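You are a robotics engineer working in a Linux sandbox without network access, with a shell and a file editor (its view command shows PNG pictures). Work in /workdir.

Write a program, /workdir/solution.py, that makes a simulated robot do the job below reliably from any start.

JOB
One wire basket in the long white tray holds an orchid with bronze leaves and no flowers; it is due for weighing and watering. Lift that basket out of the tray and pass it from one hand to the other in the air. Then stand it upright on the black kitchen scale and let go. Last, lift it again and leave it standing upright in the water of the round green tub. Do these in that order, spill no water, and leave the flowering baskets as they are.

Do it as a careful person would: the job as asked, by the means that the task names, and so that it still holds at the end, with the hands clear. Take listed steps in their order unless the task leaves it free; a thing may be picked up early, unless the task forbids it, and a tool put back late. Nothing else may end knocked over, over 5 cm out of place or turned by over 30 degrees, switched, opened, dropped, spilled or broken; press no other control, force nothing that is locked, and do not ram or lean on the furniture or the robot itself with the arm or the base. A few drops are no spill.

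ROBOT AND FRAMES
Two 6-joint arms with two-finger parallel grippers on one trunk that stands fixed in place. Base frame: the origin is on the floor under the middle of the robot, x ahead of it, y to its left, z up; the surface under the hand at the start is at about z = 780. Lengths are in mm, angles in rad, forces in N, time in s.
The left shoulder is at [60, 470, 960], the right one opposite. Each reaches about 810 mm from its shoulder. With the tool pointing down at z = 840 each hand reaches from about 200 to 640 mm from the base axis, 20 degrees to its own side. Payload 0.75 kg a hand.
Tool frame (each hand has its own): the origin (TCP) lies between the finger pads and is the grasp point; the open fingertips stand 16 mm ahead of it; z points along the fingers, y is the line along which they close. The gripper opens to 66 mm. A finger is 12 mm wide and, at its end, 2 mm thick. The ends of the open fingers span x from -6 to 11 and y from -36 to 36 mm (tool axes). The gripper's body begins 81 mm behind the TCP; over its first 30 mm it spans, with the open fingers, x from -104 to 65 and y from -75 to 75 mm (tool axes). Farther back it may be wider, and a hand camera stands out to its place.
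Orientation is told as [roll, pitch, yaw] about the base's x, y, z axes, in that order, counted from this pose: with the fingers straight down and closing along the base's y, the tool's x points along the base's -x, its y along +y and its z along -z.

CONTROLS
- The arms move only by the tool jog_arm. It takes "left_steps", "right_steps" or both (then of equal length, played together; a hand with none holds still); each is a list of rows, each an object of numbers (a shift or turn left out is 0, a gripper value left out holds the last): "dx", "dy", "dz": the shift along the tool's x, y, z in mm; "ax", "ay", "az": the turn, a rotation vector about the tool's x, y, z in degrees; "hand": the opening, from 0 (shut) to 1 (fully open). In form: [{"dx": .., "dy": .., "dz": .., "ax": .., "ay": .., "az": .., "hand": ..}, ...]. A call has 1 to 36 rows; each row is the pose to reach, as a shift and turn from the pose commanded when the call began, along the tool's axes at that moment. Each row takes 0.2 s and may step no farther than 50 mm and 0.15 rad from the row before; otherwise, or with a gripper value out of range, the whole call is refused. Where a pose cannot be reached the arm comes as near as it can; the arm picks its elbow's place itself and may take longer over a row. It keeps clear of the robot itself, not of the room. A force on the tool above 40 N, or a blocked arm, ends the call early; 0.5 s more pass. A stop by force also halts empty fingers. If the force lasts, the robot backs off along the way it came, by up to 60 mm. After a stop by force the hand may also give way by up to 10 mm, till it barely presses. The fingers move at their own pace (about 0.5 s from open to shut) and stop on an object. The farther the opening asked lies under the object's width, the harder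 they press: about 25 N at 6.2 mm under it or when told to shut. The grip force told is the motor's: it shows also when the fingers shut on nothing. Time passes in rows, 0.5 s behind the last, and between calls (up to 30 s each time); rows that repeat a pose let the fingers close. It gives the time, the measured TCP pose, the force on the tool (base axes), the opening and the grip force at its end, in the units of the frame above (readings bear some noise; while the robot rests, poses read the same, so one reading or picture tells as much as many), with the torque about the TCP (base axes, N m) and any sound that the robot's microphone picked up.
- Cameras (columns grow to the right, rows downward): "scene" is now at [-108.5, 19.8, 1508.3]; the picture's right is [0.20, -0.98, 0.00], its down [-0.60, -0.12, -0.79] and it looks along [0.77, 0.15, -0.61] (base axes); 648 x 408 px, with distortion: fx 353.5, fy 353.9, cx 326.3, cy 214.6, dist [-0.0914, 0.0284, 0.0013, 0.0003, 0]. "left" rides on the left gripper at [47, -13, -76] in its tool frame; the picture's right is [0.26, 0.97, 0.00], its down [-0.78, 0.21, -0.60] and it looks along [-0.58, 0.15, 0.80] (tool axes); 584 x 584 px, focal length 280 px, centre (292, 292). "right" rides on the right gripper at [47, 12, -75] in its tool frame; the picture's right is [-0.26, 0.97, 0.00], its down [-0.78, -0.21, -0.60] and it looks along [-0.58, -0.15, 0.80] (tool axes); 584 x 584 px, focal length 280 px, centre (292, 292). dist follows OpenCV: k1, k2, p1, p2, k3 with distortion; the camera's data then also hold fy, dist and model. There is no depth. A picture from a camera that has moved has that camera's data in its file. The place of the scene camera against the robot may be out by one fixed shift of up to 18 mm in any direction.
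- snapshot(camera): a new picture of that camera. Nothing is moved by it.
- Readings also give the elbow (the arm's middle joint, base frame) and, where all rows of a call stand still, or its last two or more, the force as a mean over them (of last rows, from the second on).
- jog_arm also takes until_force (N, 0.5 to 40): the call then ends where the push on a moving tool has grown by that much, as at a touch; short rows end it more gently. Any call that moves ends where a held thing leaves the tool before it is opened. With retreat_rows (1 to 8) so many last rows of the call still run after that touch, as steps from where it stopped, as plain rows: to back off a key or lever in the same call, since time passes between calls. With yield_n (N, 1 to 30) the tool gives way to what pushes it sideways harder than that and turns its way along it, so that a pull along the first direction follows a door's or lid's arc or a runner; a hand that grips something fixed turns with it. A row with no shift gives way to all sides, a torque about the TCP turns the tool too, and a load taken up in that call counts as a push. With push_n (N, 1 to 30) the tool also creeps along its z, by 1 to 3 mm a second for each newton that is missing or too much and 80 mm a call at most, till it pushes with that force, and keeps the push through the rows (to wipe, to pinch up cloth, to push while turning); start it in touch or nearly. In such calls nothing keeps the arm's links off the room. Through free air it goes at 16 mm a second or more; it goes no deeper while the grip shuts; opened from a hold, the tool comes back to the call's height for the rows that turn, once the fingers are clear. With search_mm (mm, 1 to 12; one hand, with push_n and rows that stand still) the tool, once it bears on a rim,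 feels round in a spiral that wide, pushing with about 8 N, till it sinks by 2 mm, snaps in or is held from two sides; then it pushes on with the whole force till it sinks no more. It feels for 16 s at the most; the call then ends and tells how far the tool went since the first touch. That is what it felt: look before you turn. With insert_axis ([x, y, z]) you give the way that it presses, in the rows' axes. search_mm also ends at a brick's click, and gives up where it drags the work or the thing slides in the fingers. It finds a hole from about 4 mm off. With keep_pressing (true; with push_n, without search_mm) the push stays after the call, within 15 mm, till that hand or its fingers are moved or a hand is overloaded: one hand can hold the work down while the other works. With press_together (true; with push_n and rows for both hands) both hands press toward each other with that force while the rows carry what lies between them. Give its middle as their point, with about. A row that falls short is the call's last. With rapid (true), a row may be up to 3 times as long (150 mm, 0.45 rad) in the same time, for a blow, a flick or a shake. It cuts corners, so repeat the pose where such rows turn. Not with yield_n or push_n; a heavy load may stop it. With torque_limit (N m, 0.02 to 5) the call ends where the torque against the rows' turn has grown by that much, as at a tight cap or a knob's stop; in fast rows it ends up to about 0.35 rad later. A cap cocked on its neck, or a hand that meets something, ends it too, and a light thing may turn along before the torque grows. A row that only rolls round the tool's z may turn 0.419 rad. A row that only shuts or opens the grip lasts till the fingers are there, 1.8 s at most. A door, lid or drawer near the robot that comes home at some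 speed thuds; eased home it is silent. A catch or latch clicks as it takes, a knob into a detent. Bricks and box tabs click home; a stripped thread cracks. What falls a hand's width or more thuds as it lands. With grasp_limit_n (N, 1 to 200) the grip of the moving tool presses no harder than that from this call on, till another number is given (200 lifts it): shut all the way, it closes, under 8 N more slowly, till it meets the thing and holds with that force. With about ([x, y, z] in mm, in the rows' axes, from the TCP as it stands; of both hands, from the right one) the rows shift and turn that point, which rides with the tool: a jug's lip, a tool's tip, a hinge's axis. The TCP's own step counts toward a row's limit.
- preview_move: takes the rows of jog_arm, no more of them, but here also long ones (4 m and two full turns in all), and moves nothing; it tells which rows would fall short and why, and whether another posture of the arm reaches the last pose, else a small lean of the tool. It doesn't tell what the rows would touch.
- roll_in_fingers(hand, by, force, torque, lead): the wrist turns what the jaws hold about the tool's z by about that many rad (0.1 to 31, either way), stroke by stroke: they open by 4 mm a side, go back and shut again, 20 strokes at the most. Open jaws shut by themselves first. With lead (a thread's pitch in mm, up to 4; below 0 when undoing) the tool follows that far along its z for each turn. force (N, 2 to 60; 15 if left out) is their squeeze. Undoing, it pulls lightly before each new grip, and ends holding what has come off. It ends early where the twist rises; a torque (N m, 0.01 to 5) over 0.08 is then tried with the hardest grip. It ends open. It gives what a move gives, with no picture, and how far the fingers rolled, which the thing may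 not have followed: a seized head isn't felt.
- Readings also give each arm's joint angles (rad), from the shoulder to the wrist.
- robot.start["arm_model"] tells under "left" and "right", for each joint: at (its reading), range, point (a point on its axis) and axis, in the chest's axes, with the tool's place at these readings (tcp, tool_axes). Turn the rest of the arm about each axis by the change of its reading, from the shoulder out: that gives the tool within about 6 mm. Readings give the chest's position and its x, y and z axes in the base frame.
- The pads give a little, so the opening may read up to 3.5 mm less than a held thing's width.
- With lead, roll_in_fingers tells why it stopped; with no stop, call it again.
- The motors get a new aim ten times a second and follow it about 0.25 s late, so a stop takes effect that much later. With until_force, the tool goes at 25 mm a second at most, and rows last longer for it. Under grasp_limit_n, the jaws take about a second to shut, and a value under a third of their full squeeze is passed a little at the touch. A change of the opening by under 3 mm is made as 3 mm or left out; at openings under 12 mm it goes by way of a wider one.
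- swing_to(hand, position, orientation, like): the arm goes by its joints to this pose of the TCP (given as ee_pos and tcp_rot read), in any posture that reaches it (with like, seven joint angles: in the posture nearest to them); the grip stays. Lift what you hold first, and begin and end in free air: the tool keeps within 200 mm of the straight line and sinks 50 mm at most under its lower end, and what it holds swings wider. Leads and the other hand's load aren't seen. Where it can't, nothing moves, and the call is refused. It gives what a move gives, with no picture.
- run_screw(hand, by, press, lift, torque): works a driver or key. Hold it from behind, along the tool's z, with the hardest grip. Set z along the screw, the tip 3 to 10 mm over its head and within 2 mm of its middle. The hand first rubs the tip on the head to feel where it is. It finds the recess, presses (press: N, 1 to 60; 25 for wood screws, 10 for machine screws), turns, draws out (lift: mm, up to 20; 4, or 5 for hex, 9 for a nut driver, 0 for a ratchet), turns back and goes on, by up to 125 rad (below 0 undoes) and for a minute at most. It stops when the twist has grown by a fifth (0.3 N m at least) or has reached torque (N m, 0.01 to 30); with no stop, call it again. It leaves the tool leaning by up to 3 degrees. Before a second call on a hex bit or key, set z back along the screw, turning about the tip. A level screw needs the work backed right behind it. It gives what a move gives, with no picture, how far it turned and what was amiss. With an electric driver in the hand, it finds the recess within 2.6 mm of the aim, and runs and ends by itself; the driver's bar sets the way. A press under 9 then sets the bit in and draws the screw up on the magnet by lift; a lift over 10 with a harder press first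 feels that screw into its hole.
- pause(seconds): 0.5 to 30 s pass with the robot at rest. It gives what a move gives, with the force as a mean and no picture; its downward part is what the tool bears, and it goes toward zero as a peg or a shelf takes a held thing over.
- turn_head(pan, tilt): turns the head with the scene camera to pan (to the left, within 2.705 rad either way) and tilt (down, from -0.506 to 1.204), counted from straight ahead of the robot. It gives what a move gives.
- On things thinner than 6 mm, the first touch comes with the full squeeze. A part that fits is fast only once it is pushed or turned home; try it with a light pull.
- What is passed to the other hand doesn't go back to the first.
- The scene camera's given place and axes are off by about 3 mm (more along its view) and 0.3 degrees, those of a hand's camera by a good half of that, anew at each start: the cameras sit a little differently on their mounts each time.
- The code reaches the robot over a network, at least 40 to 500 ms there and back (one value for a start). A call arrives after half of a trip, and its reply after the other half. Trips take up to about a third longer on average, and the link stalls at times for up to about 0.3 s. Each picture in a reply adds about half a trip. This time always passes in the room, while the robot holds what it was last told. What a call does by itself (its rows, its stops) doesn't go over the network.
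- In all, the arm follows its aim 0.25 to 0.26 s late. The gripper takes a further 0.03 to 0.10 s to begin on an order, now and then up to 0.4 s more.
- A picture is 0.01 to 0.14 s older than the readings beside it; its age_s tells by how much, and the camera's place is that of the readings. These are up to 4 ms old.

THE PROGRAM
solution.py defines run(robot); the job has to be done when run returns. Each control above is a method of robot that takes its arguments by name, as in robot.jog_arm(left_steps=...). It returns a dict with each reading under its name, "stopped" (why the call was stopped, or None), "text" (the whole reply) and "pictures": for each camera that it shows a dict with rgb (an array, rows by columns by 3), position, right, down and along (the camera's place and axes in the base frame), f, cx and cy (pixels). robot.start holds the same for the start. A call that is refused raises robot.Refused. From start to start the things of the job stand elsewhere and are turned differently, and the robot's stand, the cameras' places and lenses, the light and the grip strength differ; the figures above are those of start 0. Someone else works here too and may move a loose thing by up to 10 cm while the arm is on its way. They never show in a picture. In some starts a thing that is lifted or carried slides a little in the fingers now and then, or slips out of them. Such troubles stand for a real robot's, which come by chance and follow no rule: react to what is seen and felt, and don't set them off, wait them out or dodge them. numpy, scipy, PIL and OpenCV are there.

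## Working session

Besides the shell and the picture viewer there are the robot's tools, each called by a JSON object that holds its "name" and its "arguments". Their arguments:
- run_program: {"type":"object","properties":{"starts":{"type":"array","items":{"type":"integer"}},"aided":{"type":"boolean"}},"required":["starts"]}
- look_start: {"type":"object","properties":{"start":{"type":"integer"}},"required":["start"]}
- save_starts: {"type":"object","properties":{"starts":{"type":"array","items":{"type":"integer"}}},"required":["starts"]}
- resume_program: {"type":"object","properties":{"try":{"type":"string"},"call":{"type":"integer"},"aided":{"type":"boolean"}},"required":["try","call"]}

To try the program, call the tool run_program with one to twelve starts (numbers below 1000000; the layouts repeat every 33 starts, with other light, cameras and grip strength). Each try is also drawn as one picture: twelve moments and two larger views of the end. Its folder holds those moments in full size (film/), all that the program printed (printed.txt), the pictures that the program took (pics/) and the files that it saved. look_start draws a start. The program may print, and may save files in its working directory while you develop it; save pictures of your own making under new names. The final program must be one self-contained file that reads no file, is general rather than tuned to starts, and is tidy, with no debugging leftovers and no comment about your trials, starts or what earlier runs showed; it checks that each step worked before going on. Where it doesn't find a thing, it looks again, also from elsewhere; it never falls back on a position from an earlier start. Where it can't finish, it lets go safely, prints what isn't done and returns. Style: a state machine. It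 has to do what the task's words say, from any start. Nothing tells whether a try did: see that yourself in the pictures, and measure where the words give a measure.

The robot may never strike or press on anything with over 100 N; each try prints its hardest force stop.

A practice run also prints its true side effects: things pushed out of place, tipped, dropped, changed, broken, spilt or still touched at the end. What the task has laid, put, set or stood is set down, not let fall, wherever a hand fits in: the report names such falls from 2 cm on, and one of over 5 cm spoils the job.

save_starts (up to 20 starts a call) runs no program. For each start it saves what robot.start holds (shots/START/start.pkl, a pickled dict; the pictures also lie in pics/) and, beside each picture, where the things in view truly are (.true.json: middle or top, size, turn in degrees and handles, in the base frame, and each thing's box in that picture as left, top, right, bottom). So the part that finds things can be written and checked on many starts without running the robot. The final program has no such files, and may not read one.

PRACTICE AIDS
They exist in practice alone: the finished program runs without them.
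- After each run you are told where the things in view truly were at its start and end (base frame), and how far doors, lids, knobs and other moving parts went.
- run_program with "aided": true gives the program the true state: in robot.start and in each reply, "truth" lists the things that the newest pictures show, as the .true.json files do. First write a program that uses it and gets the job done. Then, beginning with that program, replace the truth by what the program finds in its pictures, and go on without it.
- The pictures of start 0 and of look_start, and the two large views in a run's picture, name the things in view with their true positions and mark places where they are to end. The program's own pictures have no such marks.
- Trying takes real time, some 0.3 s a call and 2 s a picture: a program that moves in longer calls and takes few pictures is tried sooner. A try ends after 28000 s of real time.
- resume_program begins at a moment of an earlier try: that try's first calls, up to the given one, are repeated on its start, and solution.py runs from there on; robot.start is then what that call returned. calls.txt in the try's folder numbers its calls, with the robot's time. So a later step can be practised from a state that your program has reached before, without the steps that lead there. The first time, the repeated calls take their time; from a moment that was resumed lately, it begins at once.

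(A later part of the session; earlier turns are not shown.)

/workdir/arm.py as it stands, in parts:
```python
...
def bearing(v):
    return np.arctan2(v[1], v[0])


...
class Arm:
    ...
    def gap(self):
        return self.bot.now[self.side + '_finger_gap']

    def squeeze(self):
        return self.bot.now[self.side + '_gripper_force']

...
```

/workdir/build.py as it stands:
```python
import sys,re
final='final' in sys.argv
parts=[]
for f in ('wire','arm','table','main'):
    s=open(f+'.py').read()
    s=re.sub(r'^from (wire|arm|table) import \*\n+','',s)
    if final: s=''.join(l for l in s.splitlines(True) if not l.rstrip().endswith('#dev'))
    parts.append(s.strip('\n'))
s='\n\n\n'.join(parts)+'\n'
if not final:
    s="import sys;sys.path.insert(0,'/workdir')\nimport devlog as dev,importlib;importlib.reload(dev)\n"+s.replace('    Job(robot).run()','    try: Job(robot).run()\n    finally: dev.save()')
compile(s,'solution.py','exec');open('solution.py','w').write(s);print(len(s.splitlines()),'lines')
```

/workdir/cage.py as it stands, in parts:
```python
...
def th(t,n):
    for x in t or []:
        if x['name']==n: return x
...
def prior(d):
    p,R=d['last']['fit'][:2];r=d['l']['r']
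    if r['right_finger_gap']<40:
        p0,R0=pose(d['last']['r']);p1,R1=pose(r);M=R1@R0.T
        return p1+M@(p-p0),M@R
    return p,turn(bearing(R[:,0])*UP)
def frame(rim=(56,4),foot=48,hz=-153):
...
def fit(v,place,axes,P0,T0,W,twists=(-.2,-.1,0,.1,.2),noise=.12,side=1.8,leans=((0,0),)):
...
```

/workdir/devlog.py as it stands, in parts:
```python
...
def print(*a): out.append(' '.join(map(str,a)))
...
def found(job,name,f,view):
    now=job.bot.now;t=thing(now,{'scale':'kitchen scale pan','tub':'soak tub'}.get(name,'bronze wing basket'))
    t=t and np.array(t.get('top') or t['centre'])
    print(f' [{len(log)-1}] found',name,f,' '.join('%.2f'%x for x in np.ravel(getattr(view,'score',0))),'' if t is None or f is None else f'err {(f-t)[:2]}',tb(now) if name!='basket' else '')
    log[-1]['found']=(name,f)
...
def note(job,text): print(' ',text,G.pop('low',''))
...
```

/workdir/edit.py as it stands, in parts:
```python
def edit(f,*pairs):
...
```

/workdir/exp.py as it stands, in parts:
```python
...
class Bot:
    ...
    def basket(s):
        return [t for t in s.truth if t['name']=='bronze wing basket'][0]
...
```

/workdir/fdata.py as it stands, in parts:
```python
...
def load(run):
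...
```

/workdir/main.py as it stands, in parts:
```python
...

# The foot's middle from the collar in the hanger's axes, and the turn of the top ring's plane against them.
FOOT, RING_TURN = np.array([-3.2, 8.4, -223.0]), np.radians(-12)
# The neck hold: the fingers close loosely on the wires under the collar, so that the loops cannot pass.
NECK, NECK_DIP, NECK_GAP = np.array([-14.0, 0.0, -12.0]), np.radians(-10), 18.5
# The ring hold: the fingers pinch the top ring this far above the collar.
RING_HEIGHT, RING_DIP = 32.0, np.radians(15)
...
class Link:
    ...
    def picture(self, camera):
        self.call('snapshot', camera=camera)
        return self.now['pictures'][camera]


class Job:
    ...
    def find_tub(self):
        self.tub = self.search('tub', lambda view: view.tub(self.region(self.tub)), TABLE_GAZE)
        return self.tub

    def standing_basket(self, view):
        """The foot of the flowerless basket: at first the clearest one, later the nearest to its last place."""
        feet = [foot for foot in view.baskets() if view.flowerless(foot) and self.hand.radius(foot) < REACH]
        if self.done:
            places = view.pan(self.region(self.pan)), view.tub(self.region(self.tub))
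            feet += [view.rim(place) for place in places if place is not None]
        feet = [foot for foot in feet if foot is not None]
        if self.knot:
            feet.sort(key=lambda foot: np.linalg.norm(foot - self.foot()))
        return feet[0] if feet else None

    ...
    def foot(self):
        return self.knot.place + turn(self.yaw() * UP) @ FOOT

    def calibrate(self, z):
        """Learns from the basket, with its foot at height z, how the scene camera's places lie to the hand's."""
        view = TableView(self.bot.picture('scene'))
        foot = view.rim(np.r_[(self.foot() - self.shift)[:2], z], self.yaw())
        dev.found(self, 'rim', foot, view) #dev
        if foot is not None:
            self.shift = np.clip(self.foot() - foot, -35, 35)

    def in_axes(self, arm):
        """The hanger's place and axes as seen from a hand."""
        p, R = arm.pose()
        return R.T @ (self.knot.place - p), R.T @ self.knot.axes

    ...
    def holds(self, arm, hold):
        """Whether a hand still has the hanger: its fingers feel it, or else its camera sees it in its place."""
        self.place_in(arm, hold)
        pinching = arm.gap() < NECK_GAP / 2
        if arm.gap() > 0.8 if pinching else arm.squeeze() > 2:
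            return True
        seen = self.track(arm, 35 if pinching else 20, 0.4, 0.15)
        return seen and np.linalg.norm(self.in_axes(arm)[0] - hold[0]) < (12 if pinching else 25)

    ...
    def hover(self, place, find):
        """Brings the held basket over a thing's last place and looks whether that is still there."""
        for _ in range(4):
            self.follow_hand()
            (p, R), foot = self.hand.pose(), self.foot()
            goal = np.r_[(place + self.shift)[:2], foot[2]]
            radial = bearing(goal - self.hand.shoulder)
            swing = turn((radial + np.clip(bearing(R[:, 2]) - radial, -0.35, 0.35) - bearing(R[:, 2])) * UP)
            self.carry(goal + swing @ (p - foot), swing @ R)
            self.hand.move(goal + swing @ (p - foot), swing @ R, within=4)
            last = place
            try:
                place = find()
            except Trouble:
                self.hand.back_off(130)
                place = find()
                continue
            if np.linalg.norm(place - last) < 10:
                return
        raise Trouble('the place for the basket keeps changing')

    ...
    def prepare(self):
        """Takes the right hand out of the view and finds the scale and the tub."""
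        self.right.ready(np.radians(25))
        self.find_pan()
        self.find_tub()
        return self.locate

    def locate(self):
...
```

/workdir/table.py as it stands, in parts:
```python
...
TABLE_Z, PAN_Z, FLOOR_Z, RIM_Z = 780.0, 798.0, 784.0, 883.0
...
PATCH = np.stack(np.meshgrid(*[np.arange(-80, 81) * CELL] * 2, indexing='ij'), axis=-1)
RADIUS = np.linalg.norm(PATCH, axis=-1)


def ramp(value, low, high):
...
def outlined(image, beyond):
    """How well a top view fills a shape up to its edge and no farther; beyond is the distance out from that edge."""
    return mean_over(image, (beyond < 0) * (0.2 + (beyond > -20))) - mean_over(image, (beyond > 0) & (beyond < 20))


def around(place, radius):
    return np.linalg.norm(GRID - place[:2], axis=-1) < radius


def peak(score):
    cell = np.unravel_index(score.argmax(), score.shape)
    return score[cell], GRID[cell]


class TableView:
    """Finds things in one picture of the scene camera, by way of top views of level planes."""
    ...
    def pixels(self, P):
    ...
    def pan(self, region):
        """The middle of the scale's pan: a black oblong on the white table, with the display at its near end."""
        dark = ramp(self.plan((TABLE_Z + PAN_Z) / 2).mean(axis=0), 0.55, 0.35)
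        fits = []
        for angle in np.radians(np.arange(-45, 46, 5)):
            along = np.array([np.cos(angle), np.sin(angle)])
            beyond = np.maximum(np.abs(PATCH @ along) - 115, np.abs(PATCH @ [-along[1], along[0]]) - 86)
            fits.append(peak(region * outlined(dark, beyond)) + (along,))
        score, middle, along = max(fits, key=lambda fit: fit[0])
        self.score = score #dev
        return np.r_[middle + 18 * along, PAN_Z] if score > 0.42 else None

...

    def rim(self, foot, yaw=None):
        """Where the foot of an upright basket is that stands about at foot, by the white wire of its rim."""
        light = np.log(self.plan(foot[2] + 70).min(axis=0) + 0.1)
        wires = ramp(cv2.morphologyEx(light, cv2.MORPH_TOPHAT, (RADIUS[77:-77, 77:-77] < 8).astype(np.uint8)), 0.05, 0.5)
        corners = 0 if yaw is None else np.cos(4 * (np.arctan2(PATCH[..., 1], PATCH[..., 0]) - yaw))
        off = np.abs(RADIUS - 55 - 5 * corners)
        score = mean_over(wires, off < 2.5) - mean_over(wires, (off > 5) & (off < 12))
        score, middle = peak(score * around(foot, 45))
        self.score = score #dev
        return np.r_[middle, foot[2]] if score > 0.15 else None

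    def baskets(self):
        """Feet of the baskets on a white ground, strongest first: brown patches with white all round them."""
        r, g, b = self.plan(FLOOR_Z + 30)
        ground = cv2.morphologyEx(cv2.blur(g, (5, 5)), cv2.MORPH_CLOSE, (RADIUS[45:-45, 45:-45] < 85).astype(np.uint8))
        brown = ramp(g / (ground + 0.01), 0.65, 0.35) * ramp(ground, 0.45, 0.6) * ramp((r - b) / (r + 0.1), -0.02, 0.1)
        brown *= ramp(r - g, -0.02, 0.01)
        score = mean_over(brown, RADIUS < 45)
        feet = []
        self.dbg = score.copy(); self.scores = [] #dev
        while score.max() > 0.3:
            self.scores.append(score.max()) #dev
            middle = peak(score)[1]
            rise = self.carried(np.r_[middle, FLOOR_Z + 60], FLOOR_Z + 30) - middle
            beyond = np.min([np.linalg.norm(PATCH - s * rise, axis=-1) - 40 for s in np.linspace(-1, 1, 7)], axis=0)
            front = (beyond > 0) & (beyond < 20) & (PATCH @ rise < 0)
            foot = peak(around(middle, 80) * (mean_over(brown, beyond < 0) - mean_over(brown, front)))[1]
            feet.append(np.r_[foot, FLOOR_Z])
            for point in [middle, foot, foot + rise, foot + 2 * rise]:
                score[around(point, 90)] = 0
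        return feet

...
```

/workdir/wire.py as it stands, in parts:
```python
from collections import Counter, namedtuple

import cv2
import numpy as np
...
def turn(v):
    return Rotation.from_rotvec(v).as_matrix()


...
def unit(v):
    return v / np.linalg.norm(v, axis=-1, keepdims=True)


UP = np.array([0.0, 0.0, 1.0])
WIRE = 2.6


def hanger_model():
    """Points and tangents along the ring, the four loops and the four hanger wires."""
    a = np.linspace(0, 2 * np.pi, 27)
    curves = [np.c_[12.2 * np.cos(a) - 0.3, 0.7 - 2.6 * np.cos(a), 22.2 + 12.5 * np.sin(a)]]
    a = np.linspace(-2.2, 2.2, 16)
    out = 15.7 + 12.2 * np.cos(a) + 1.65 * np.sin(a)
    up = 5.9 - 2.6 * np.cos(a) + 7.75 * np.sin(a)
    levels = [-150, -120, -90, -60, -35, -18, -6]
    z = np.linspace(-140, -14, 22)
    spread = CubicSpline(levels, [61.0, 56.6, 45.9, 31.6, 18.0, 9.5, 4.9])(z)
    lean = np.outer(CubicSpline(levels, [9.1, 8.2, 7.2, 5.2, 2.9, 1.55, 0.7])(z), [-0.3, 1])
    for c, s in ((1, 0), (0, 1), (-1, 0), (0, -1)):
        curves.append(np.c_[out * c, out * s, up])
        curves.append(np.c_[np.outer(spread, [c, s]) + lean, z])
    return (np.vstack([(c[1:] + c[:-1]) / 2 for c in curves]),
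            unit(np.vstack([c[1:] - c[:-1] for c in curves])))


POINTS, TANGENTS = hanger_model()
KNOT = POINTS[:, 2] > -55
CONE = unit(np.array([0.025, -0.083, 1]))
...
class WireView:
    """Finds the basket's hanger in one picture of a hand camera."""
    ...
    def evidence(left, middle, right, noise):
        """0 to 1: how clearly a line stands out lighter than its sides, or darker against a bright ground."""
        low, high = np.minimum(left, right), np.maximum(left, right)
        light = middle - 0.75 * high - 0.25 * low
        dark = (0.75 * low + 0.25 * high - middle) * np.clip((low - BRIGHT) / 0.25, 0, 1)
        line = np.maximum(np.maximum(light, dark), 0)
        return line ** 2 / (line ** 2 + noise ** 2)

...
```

```bash
cd /workdir; cat > cage3.py <<'E'
from cage import *
from multiprocessing import Pool
FOOT=np.array([-3.2,8.4,-223.])
runs=sorted({d['run'] for d in D})
def cen(t): return np.array(t.get('top') or t['centre'])
def one(run):
    E=[d for d in D if d['run']==run];o={}
    any_=lambda n:[th(d['l']['truth'],n) for d in E if th(d['l']['truth'],n)][0]
    P0,T0=frame();W=np.r_[np.where(KNOT,.5,1),np.ones(80),np.zeros(len(P0)-len(POINTS)-80)]
    for d in E:
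        l=d['l'];v=TableView(l['pic']);b=th(l['truth'],'bronze wing basket');k=np.array(b['handles'][0]);p,R=prior(d);kind=l['found'][0]
        if l['r']['right_finger_gap']>40 and kind=='rim':
            p1=np.r_[p[:2],798+223]
            sc,s2,q,R=fit(v,p1,R,P0,T0,W);shift=p-q
        elif l['tag']=='soak':
            land=cen(th(E[-1]['l']['truth'],'bronze wing basket'));bias=l['found'][1]-cen(any_('soak tub'))
            R=turn(bearing(R[:,0])*UP);p=p-shift;o['zero']=(p+R@FOOT-land-bias)[:2]
            for nm,W2 in (('a',np.r_[np.where(KNOT,.3,1),np.ones(80),np.ones(len(P0)-len(POINTS)-80)*.5]),('b',np.ones(len(P0)))):
                g=np.linspace(-.12,.12,7)
                sc,s2,q,R2=fit(v,p,R,P0,T0,W2,twists=(-.15,0,.15),leans=[(a,b) for a in g for b in g]);o['lean'+nm]=(q+R2@FOOT-land-bias)[:2];o['sc'+nm]=np.array([sc,s2])*100
    return o
if __name__=='__main__':
    cv2.setNumThreads(1)
    O=Pool(2).map(one,runs);keys=list(O[0]);print(keys)
    for r,o in zip(runs,O): print(r,*['%4.0f %3.0f |'%tuple(o[k]) for k in keys])
    A={k:np.array([o[k] for o in O]) for k in keys}
    for a in keys:
        e=A[a];print(a,e.mean(0),e.std(0),np.abs(e-e.mean(0)).max(0))
E
time OMP_NUM_THREADS=1 python3 cage3.py
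```

```text
['zero', 'leana', 'sca', 'leanb', 'scb']
013_start1    4  11 |   -2   2 |   14  10 |   -2  -0 |   15   8 |
013_start2    5   9 |  -12   1 |   11  10 |  -12   1 |   15   9 |
013_start4    6  21 |  -25   4 |   11   8 |    6  -5 |   16   7 |
013_start5   10   5 |   -2   4 |   10  10 |    8  -5 |   15   9 |
014_start10   -4   2 |    5  -5 |   12  11 |   -3  -3 |   14  11 |
014_start11   -5  11 |  -18 -15 |   10  10 |    9 -22 |   15   9 |
014_start12   26   4 |   -6  19 |   15  11 |    7  17 |   18  10 |
014_start13   -1   8 |   19  -7 |   10  10 |   19  -7 |   15   9 |
014_start6   -9  -3 |  -28 -19 |   13  11 |  -18 -21 |   18   9 |
014_start8   34  11 |   10  11 |   11  10 |   41   6 |   14   9 |
015_start10   11  12 |   -2   9 |   14  11 |   -2   9 |   14   8 |
015_start14    8  14 |   -6   6 |   12   9 |   -6   6 |   14   8 |
015_start15   27  18 |   10  -1 |   10   8 |    3  10 |   14   9 |
015_start16    8  16 |  -32  13 |   11   8 |  -29  17 |   14   8 |
015_start17   -3   2 |   -0  -8 |   12  10 |   -0  -8 |   17   8 |
015_start18    8   9 |   -0   7 |   13   8 |    2   4 |   16   9 |
015_start8   10   8 |    2  -7 |   11   9 |   -4  -7 |   13   7 |
018_start19   -6   7 |  -19 -15 |   11  11 |    5 -31 |   15   9 |
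018_start41   25   7 |   27 -15 |   10   8 |   27 -15 |   15   9 |
018_start51    2  12 |  -15  14 |   14  10 |    6   2 |   16   9 |
018_start52  -11   8 |  -14 -12 |   16   9 |  -14 -12 |   17   8 |
zero [7.  9.2] [12.   5.5] [27.  12.5]
leana [-5.3 -0.6] [14.7 10.6] [32.  19.6]
sca [12.   9.7] [1.8 0.9] [4.1 1.8]
leanb [ 2.  -3.1] [14.8 12.1] [39.2 27.7]
scb [15.3  8.7] [1.4 0.8] [2.7 2. ]
real	2m57.797s
user	5m9.089s
sys	0m1.475s
```

```bash
cd /workdir; cat > moved.py <<'E'
import sys,glob,pickle,numpy as np
for d in sorted(g for p in sys.argv[1:] for g in glob.glob(f'runs/{p}*')):
    try: log,moves=pickle.load(open(d+'/log.pkl','rb'))
    except Exception: continue
    if not isinstance(log,list) or not log or not isinstance(log[0],dict): continue
    first={};mv={}
    for i,l in enumerate(log):
        for t in l.get('truth') or []:
            if 'leaf' in t['name'] or ('bronze' in t['name'] and l.get('tag') not in('prepare','locate','approach')): continue
            if 'bronze' in t['name'] and i>5: continue
            c=np.array(t.get('top') or t['centre']);n=t['name']
            if sum(x['name']==n for x in l['truth'])>1: continue
            e=np.linalg.norm(c-first.setdefault(n,c))
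            if e>3: mv[n]=(i,round(e))
    print(d[5:],len(first),mv)
E
python3 moved.py 01
```

```text
010_start18 14 {}
011_start0 14 {}
011_start7 14 {}
012_start0 14 {}
012_start3 18 {}
012_start9 13 {}
013_start1 14 {}
013_start2 19 {}
013_start4 15 {}
013_start5 14 {}
014_start10 18 {}
014_start11 17 {}
014_start12 16 {}
014_start13 19 {}
014_start6 18 {}
014_start8 17 {}
015_start10 18 {'lava stone': (7, 237)}
015_start14 14 {}
015_start15 14 {'lava stone': (6, 237)}
015_start16 15 {}
015_start17 15 {}
015_start18 17 {}
015_start19 18 {}
015_start8 17 {}
016_start19 19 {'plant tray': (8, 27), 'rose skirt label': (8, 13)}
017_start19 18 {}
018_start19 19 {}
018_start41 17 {}
018_start51 17 {}
018_start52 20 {}
```

```bash
cd /workdir; cat edit.py; mkdir -p bak1; cp wire.py arm.py table.py main.py bak1/; cat > e1.py <<'E'
from edit import edit
edit('wire.py',
('''WIRE = 2.6


def hanger_model():''','''WIRE = 2.6
# The foot's middle from the collar in the hanger's axes, and the turn of the top ring's plane against them.
FOOT, RING_TURN = np.array([-3.2, 8.4, -223.0]), np.radians(-12)
CORNERS = np.array([[1, 0], [0, 1], [-1, 0], [0, -1]])


def along(curves):
    """Points and tangents along curves."""
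    return np.vstack([(c[1:] + c[:-1]) / 2 for c in curves]), unit(np.vstack([c[1:] - c[:-1] for c in curves]))


def hanger_curves():'''),
('''"""Points and tangents along the ring, the four loops and the four hanger wires."""''','''"""The top ring, the four loops and the four hanger wires."""'''),
('for c, s in ((1, 0), (0, 1), (-1, 0), (0, -1)):','for c, s in CORNERS:'),
('''    return (np.vstack([(c[1:] + c[:-1]) / 2 for c in curves]),
            unit(np.vstack([c[1:] - c[:-1] for c in curves])))


POINTS, TANGENTS = hanger_model()
''','''    return curves


def cage_curves():
    """The rim, the four corner posts and the edges of the foot."""
    a = np.linspace(0, 2 * np.pi, 81)
    radius = 56 + 4 * np.cos(4 * a)
    curves = [np.c_[radius * np.cos(a), radius * np.sin(a), np.full(81, 70)]]
    for corner, following in zip(CORNERS, np.roll(CORNERS, 1, axis=0)):
        curves += [np.linspace([*48 * corner, 2], end, 8) for end in ([*60 * corner, 70], [*48 * following, 2])]
    return [curve + FOOT for curve in curves]


POINTS, TANGENTS = along(hanger_curves())
'''))
edit('table.py',
('''RADIUS = np.linalg.norm(PATCH, axis=-1)
''','''RADIUS = np.linalg.norm(PATCH, axis=-1)
FRAME, FRAME_TANGENTS = along([curve[::3] if curve[:, 2].min() > -10 else curve for curve in hanger_curves()] + cage_curves())
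'''),
('''            along = np.array([np.cos(angle), np.sin(angle)])
            beyond = np.maximum(np.abs(PATCH @ along) - 115, np.abs(PATCH @ [-along[1], along[0]]) - 86)
            fits.append(peak(region * outlined(dark, beyond)) + (along,))
        score, middle, along = max''','''            ahead = np.array([np.cos(angle), np.sin(angle)])
            beyond = np.maximum(np.abs(PATCH @ ahead) - 115, np.abs(PATCH @ [-ahead[1], ahead[0]]) - 86)
            fits.append(peak(region * outlined(dark, beyond)) + (ahead,))
        score, middle, ahead = max'''),
('middle + 18 * along','middle + 13 * ahead'),
('    def rim(self','    def baskets(self','''    def basket(self, foot, yaws, leans=(0,)):
        """Where the foot of a basket is that is about at foot, by the turn and lean at which its wires fit best."""
        grey = np.log(self.pic['rgb'].min(axis=2).astype(np.float32) + 20)
        shifts = np.pad(PATCH[56:-56, 56:-56], ((0, 0), (0, 0), (0, 1)))
        votes = []
        for roll, pitch, yaw in product(leans, leans, yaws):
            R = turn([roll, pitch, 0]) @ turn(yaw * UP)
            P = foot + (FRAME - FOOT) @ R.T
            across = unit(self.pixels(P + FRAME_TANGENTS @ R.T) - self.pixels(P))[:, ::-1] * np.float32([-1.8, 1.8])
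            u = self.pixels(P + shifts.reshape(-1, 1, 3))
            sides = [cv2.remap(grey, u + side * across, None, cv2.INTER_LINEAR) for side in (-1, 0, 1)]
            share = WireView.evidence(*sides, 0.12).mean(axis=1).reshape(shifts.shape[:2])
            votes.append(cv2.GaussianBlur(share, (0, 0), 0.7) - cv2.GaussianBlur(share, (0, 0), 6))
        _, score, _, (column, row) = cv2.minMaxLoc(np.max(votes, axis=0))
        self.score = score #dev
        return foot + shifts[row, column] if score > 0.08 else None

'''))
edit('wire.py',('from collections import Counter, namedtuple\n','from collections import Counter, namedtuple\nfrom itertools import product\n'))
edit('main.py',('''# The foot's middle from the collar in the hanger's axes, and the turn of the top ring's plane against them.
FOOT, RING_TURN = np.array([-3.2, 8.4, -223.0]), np.radians(-12)
''',''))
E
python3 e1.py; grep -n "along" wire.py table.py arm.py main.py | head -20
cat > cage4.py <<'E'
import sys,pickle,time
from table import *
from cage import prior,th
from multiprocessing import Pool
np.set_printoptions(precision=1,suppress=True,linewidth=170)
D=pickle.load(open('rimdata.pkl','rb'))
runs=sorted({d['run'] for d in D})
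def cen(t): return np.array(t.get('top') or t['centre'])
def one(run):
    E=[d for d in D if d['run']==run];o={}
    any_=lambda n:[th(d['l']['truth'],n) for d in E if th(d['l']['truth'],n)][0]
    pan=cen(any_('kitchen scale pan'));tub=cen(any_('soak tub'));ALL=np.arange(0,6.28,.2)
    for d in E:
        l=d['l'];v=TableView(l['pic']);b=th(l['truth'],'bronze wing basket');p,R=prior(d);kind=l['found'][0];yaw=bearing(R[:,0]);foot=p+turn(yaw*UP)@FOOT
        def go(name,foot,yaws,true,**k):
            f=v.basket(foot,yaws,**k);o[name]=np.r_[(f-true)[:2] if f is not None else [np.nan]*2,v.score*100]
        if l['r']['right_finger_gap']>40 and kind=='rim':
            go('stand',np.r_[foot[:2],798],yaw+np.linspace(-.2,.2,5),cen(b))
            go('standall',pan,ALL,cen(b));go('emptytub',tub,ALL,tub)
            o['pan']=np.r_[(v.pan(around(pan,170))-pan)[:2],0]
        elif l['tag']=='finish':
            go('intub',np.r_[foot[:2],784],yaw+np.linspace(-.2,.2,5),cen(b));go('tuball',tub,ALL,cen(b));go('emptypan',pan,ALL,pan)
            o['tub']=np.r_[(l['found'][1]-tub)[:2],0]
        elif l['r']['right_finger_gap']<40 and kind=='scale':
            land=cen(th([e for e in E if e['l']['r']['right_finger_gap']>40][0]['l']['truth'],'bronze wing basket'))
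            t=time.time();go('air',foot,yaw+np.linspace(-.3,.3,5),land,leans=np.linspace(-.1,.1,5));o['t']=np.r_[0,0,time.time()-t]
    return o
if __name__=='__main__':
    cv2.setNumThreads(1)
    O=Pool(2).map(one,runs);keys=list(O[0]);print(keys)
    for r,o in zip(runs,O): print(r[:3],r[9:],*['%3.0f %3.0f %2.0f|'%tuple(o[k]) for k in keys])
    A={k:np.array([o[k] for o in O]) for k in keys}
    for a,b in (('stand','pan'),('stand','tub'),('intub','tub'),('air','pan')):
        e=(A[a]-A[b])[:,:2];print(a,'-',b,np.nanmean(e,0),np.nanstd(e,0),np.nanmax(np.abs(e),0))
E
time OMP_NUM_THREADS=1 python3 cage4.py
```

```text
def edit(f,*pairs):
    s=open(f).read()
    for p in pairs:
        if len(p)==2:
            assert s.count(p[0])==1,(f,s.count(p[0]),p[0][:70]);s=s.replace(*p)
        else:
            assert s.count(p[0])==1,(f,s.count(p[0]),p[0][:70]);a=s.index(p[0]);b=s.index(p[1],a) if p[1] else len(s);s=s[:a]+p[2]+s[b:]
    open(f,'w').write(s)
wire.py:30:def along(curves):
wire.py:31:    """Points and tangents along curves."""
wire.py:62:POINTS, TANGENTS = along(hanger_curves())
wire.py:77:        self.place, self.axes = np.array(pic['position']), np.array([pic['right'], pic['down'], pic['along']])
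wire.py:122:            across, along = x * n[0] + y * n[1], y * n[0] - x * n[1]
wire.py:123:            kernel = np.exp(-0.5 * (across / (0.2 * width + 0.2)) ** 2 - 0.5 * (along / 2.2) ** 2)
table.py:8:FRAME, FRAME_TANGENTS = along([curve[::3] if curve[:, 2].min() > -10 else curve for curve in hanger_curves()] + cage_curves())
table.py:39:        self.axes = np.array([pic['right'], pic['down'], pic['along']])
arm.py:11:    """Tool axes with the fingers pointing along a heading, closing sideways, the camera below them."""
arm.py:28:    """Moves one arm along joint paths and leads each joint by the lag that its friction causes."""
arm.py:150:        """Moves the tool along a straight line, gently at both ends, and trims it to within so many mm."""
main.py:152:        """Moves the expected hanger along with the hand that holds it."""
main.py:170:        """Carries the basket along a straight line in growing hops, and feels for it after each."""
['air', 't', 'stand', 'standall', 'emptytub', 'pan', 'intub', 'tuball', 'emptypan', 'tub']
013 1   0  15 12|   0   0  4|  -3   2 16|  -2   0 15| nan nan  6|  -5   5  0|   5   1 13|   7   2 14| nan nan  4|  -2   5  0|
013 2  -5  -3 12|   0   0  4|  -2  -0 20|  -2  -0 17| nan nan  7|  -5   2  0|  -0  -3 15|  -6   0 13| nan nan  5|  -2   0  0|
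013 4  -2   8 10|   0   0  4|   4   8 15|   4   4 17| nan nan  6|   2  10  0|   2   4 13|   1   4 13| nan nan  4|   5   5  0|
013 5   4  20 12|   0   0  4|  -1  10 17|  -2  10 17| nan nan  7|  -2  12  0|  -4   9 13|  -2   8 14| nan nan  5|   2   8  0|
014 10   9  11 11|   0   0  4|  -5   4 20|  -4   6 18|  15 -60  8|  -5  10  0|   5   2 17|   6   2 14| nan nan  4|   0   5  0|
014 11 -11  -5 13|   0   0  4|   6   1 15|   6   0 15| nan nan  6|   5   2  0|   4  -1 16|   3  -0 17| nan nan  4|  12  -2  0|
014 12  -4  -2  9|   0   0  4|  -0  -4 14|  -2  -4 14| nan nan  5|   2  -2  0| -16  -6 10| -16  -6 10| nan nan  4|   5  -5  0|
014 13   4  11 13|   0   0  4|   5   8 17|   6   6 14| nan nan  8|   5  10  0|   4   7 11|   3  10 11| nan nan  6|  12   5  0|
014 6  -8  12 10|   0   0  4|  -1  11 18|   2  11 17| nan nan  6|   0  15  0|  -2  10 14|   0  10 16| nan nan  4|   5  10  0|
014 8  -3  18 13|   0   0  4|   2  -3 14|   1  -2 15| nan nan  6|   2   2  0|   8  -3 12|  11  -5 10| nan nan  5|   5  -2  0|
015 10  -4  14 11|   0   0  4|  -6   4 15|  -5   4 15| nan nan  6|  -5  10  0|   6   2 14|   5   2 14| nan nan  5|   0   5  0|
015 14   2   4 11|   0   0  5|   3   2 14|   4   1 15| nan nan  6|   2   5  0|   3   2 12|   2   2 14| nan nan  4|   8   2  0|
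015 15  -1   8 11|   0   0  4|   3   6 17|   3   6 17| nan nan  7|   0   8  0|  11   1 14|  12   0 15| nan nan  4|   5   5  0|
015 16  19  12  9|   0   0  4|   7   8 16|   8   5 15| nan nan  6|   8  10  0|   8   8 11|   8   6 12| nan nan  4|  12   5  0|
015 17   2  -3 12|   0   0  4|   5  -2 15|   6  -0 16| nan nan  7|   5   2  0|   4  -1 12|   3   0 13| nan nan  4|  10  -2  0|
015 18  -7   3 11|   0   0  4|  -1  -1 15|  -0  -2 16| nan nan  7|  -2   2  0|  -5   1 11|  -6   2 12| nan nan  4|  -5   0  0|
015 8  -5  17  9|   0   0  4|   3  -0 16|   2   1 17| nan nan  6|   0   2  0|  11  -5 15|   8  -6 16| nan nan  5|   5  -2  0|
018 19  -3 -13 11|   0   0  4|   7  -4 20|   6  -4 17|  42  -8  9|   8  -2  0|   5  -4 12|   5  -6 12| nan nan  6|  15  -8  0|
018 41  -3   3 11|   0   0  4|   5  -0 12|   4   2 11| nan nan  4|   2   2  0|  10  -4 14|   2   0 14| nan nan  5|   8  -2  0|
018 51  14  14 13|   0   0  4|   5  10 18|   4   9 18| nan nan  7|   2  12  0|   2   8 12|   4   6 13| nan nan  6|   5   8  0|
018 52  -9 -12 13|   0   0  4|   2  -7 16|   4  -8 17| -10 -10  8|   2  -5  0|  14 -15 11|   4 -10 12| nan nan  4|  10 -12  0|
stand - pan [ 0.8 -3. ] [1.5 1.4] [3.4 6.1]
stand - tub [-3.6  1.2] [3.  1.9] [8.5 5.1]
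intub - tub [-2.  -0.5] [7.  2.2] [21.2  4.2]
air - pan [-1.6  0.9] [7.5 6.5] [15.5 15.6]
real	1m48.515s
user	3m8.481s
sys	0m1.995s
```

```bash
cd /workdir; cat > e2.py <<'E'
from edit import edit
edit('wire.py',('def along(curves)','def sampled(curves)'),('along(hanger_curves())','sampled(hanger_curves())'))
edit('table.py',('FRAME, FRAME_TANGENTS = along([curve[::3] if curve[:, 2].min() > -10 else curve for curve in hanger_curves()] + cage_curves())',
 'FRAME, FRAME_TANGENTS = sampled([c[::3] if c[:, 2].min() > -10 else c for c in hanger_curves()] + cage_curves())'),
 ('score > 0.08 else','score > 0.085 else'))
edit('main.py',
('feet += [view.rim(place) for place in places if place is not None]','feet += [view.basket(place, np.arange(0, 2 * np.pi, 0.2)) for place in places if place is not None]'),
('    def calibrate(self, z):','    def in_axes','''    def calibrate(self, z):
        """Learns from the basket, with its foot at height z, how the scene camera's places lie to the hand's."""
        view, spread = TableView(self.bot.picture('scene')), np.linspace(-1, 1, 5)
        twists, leans = (0.3 * spread, 0.1 * spread) if self.hold else (0.2 * spread, [0])
        foot = view.basket(np.r_[(self.foot() - self.shift)[:2], z], self.yaw() + twists, leans)
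        dev.found(self, 'rim', foot, view) #dev
        if foot is not None:
            self.shift = np.clip(self.foot() - foot, -50, 50)

'''),
('''            goal = np.r_[(place + self.shift)[:2], foot[2]]
''','''            goal = np.r_[(place + self.shift + NECK_SWAY * R[:, 2] * (not self.hand.pinching()))[:2], foot[2]]
'''),
('''NECK, NECK_DIP, NECK_GAP = np.array([-14.0, 0.0, -12.0]), np.radians(-10), 18.5
''','''# The foot then hangs a little toward the hand.
NECK, NECK_DIP, NECK_GAP, NECK_SWAY = np.array([-14.0, 0.0, -12.0]), np.radians(-10), 18.5, 10.0
'''),
('pinching = arm.gap() < NECK_GAP / 2','pinching = arm.pinching()'),
('''        self.find_tub()
        dev.note(self, f'off the middle''','''        self.find_tub()
        self.calibrate(FLOOR_Z)
        dev.note(self, f'off the middle'''),
)
edit('arm.py',('''    def squeeze(self):''','''    def pinching(self):
        return self.gap() < 9

    def squeeze(self):'''))
E
python3 e2.py; python3 build.py
```

```text
1024 lines
```

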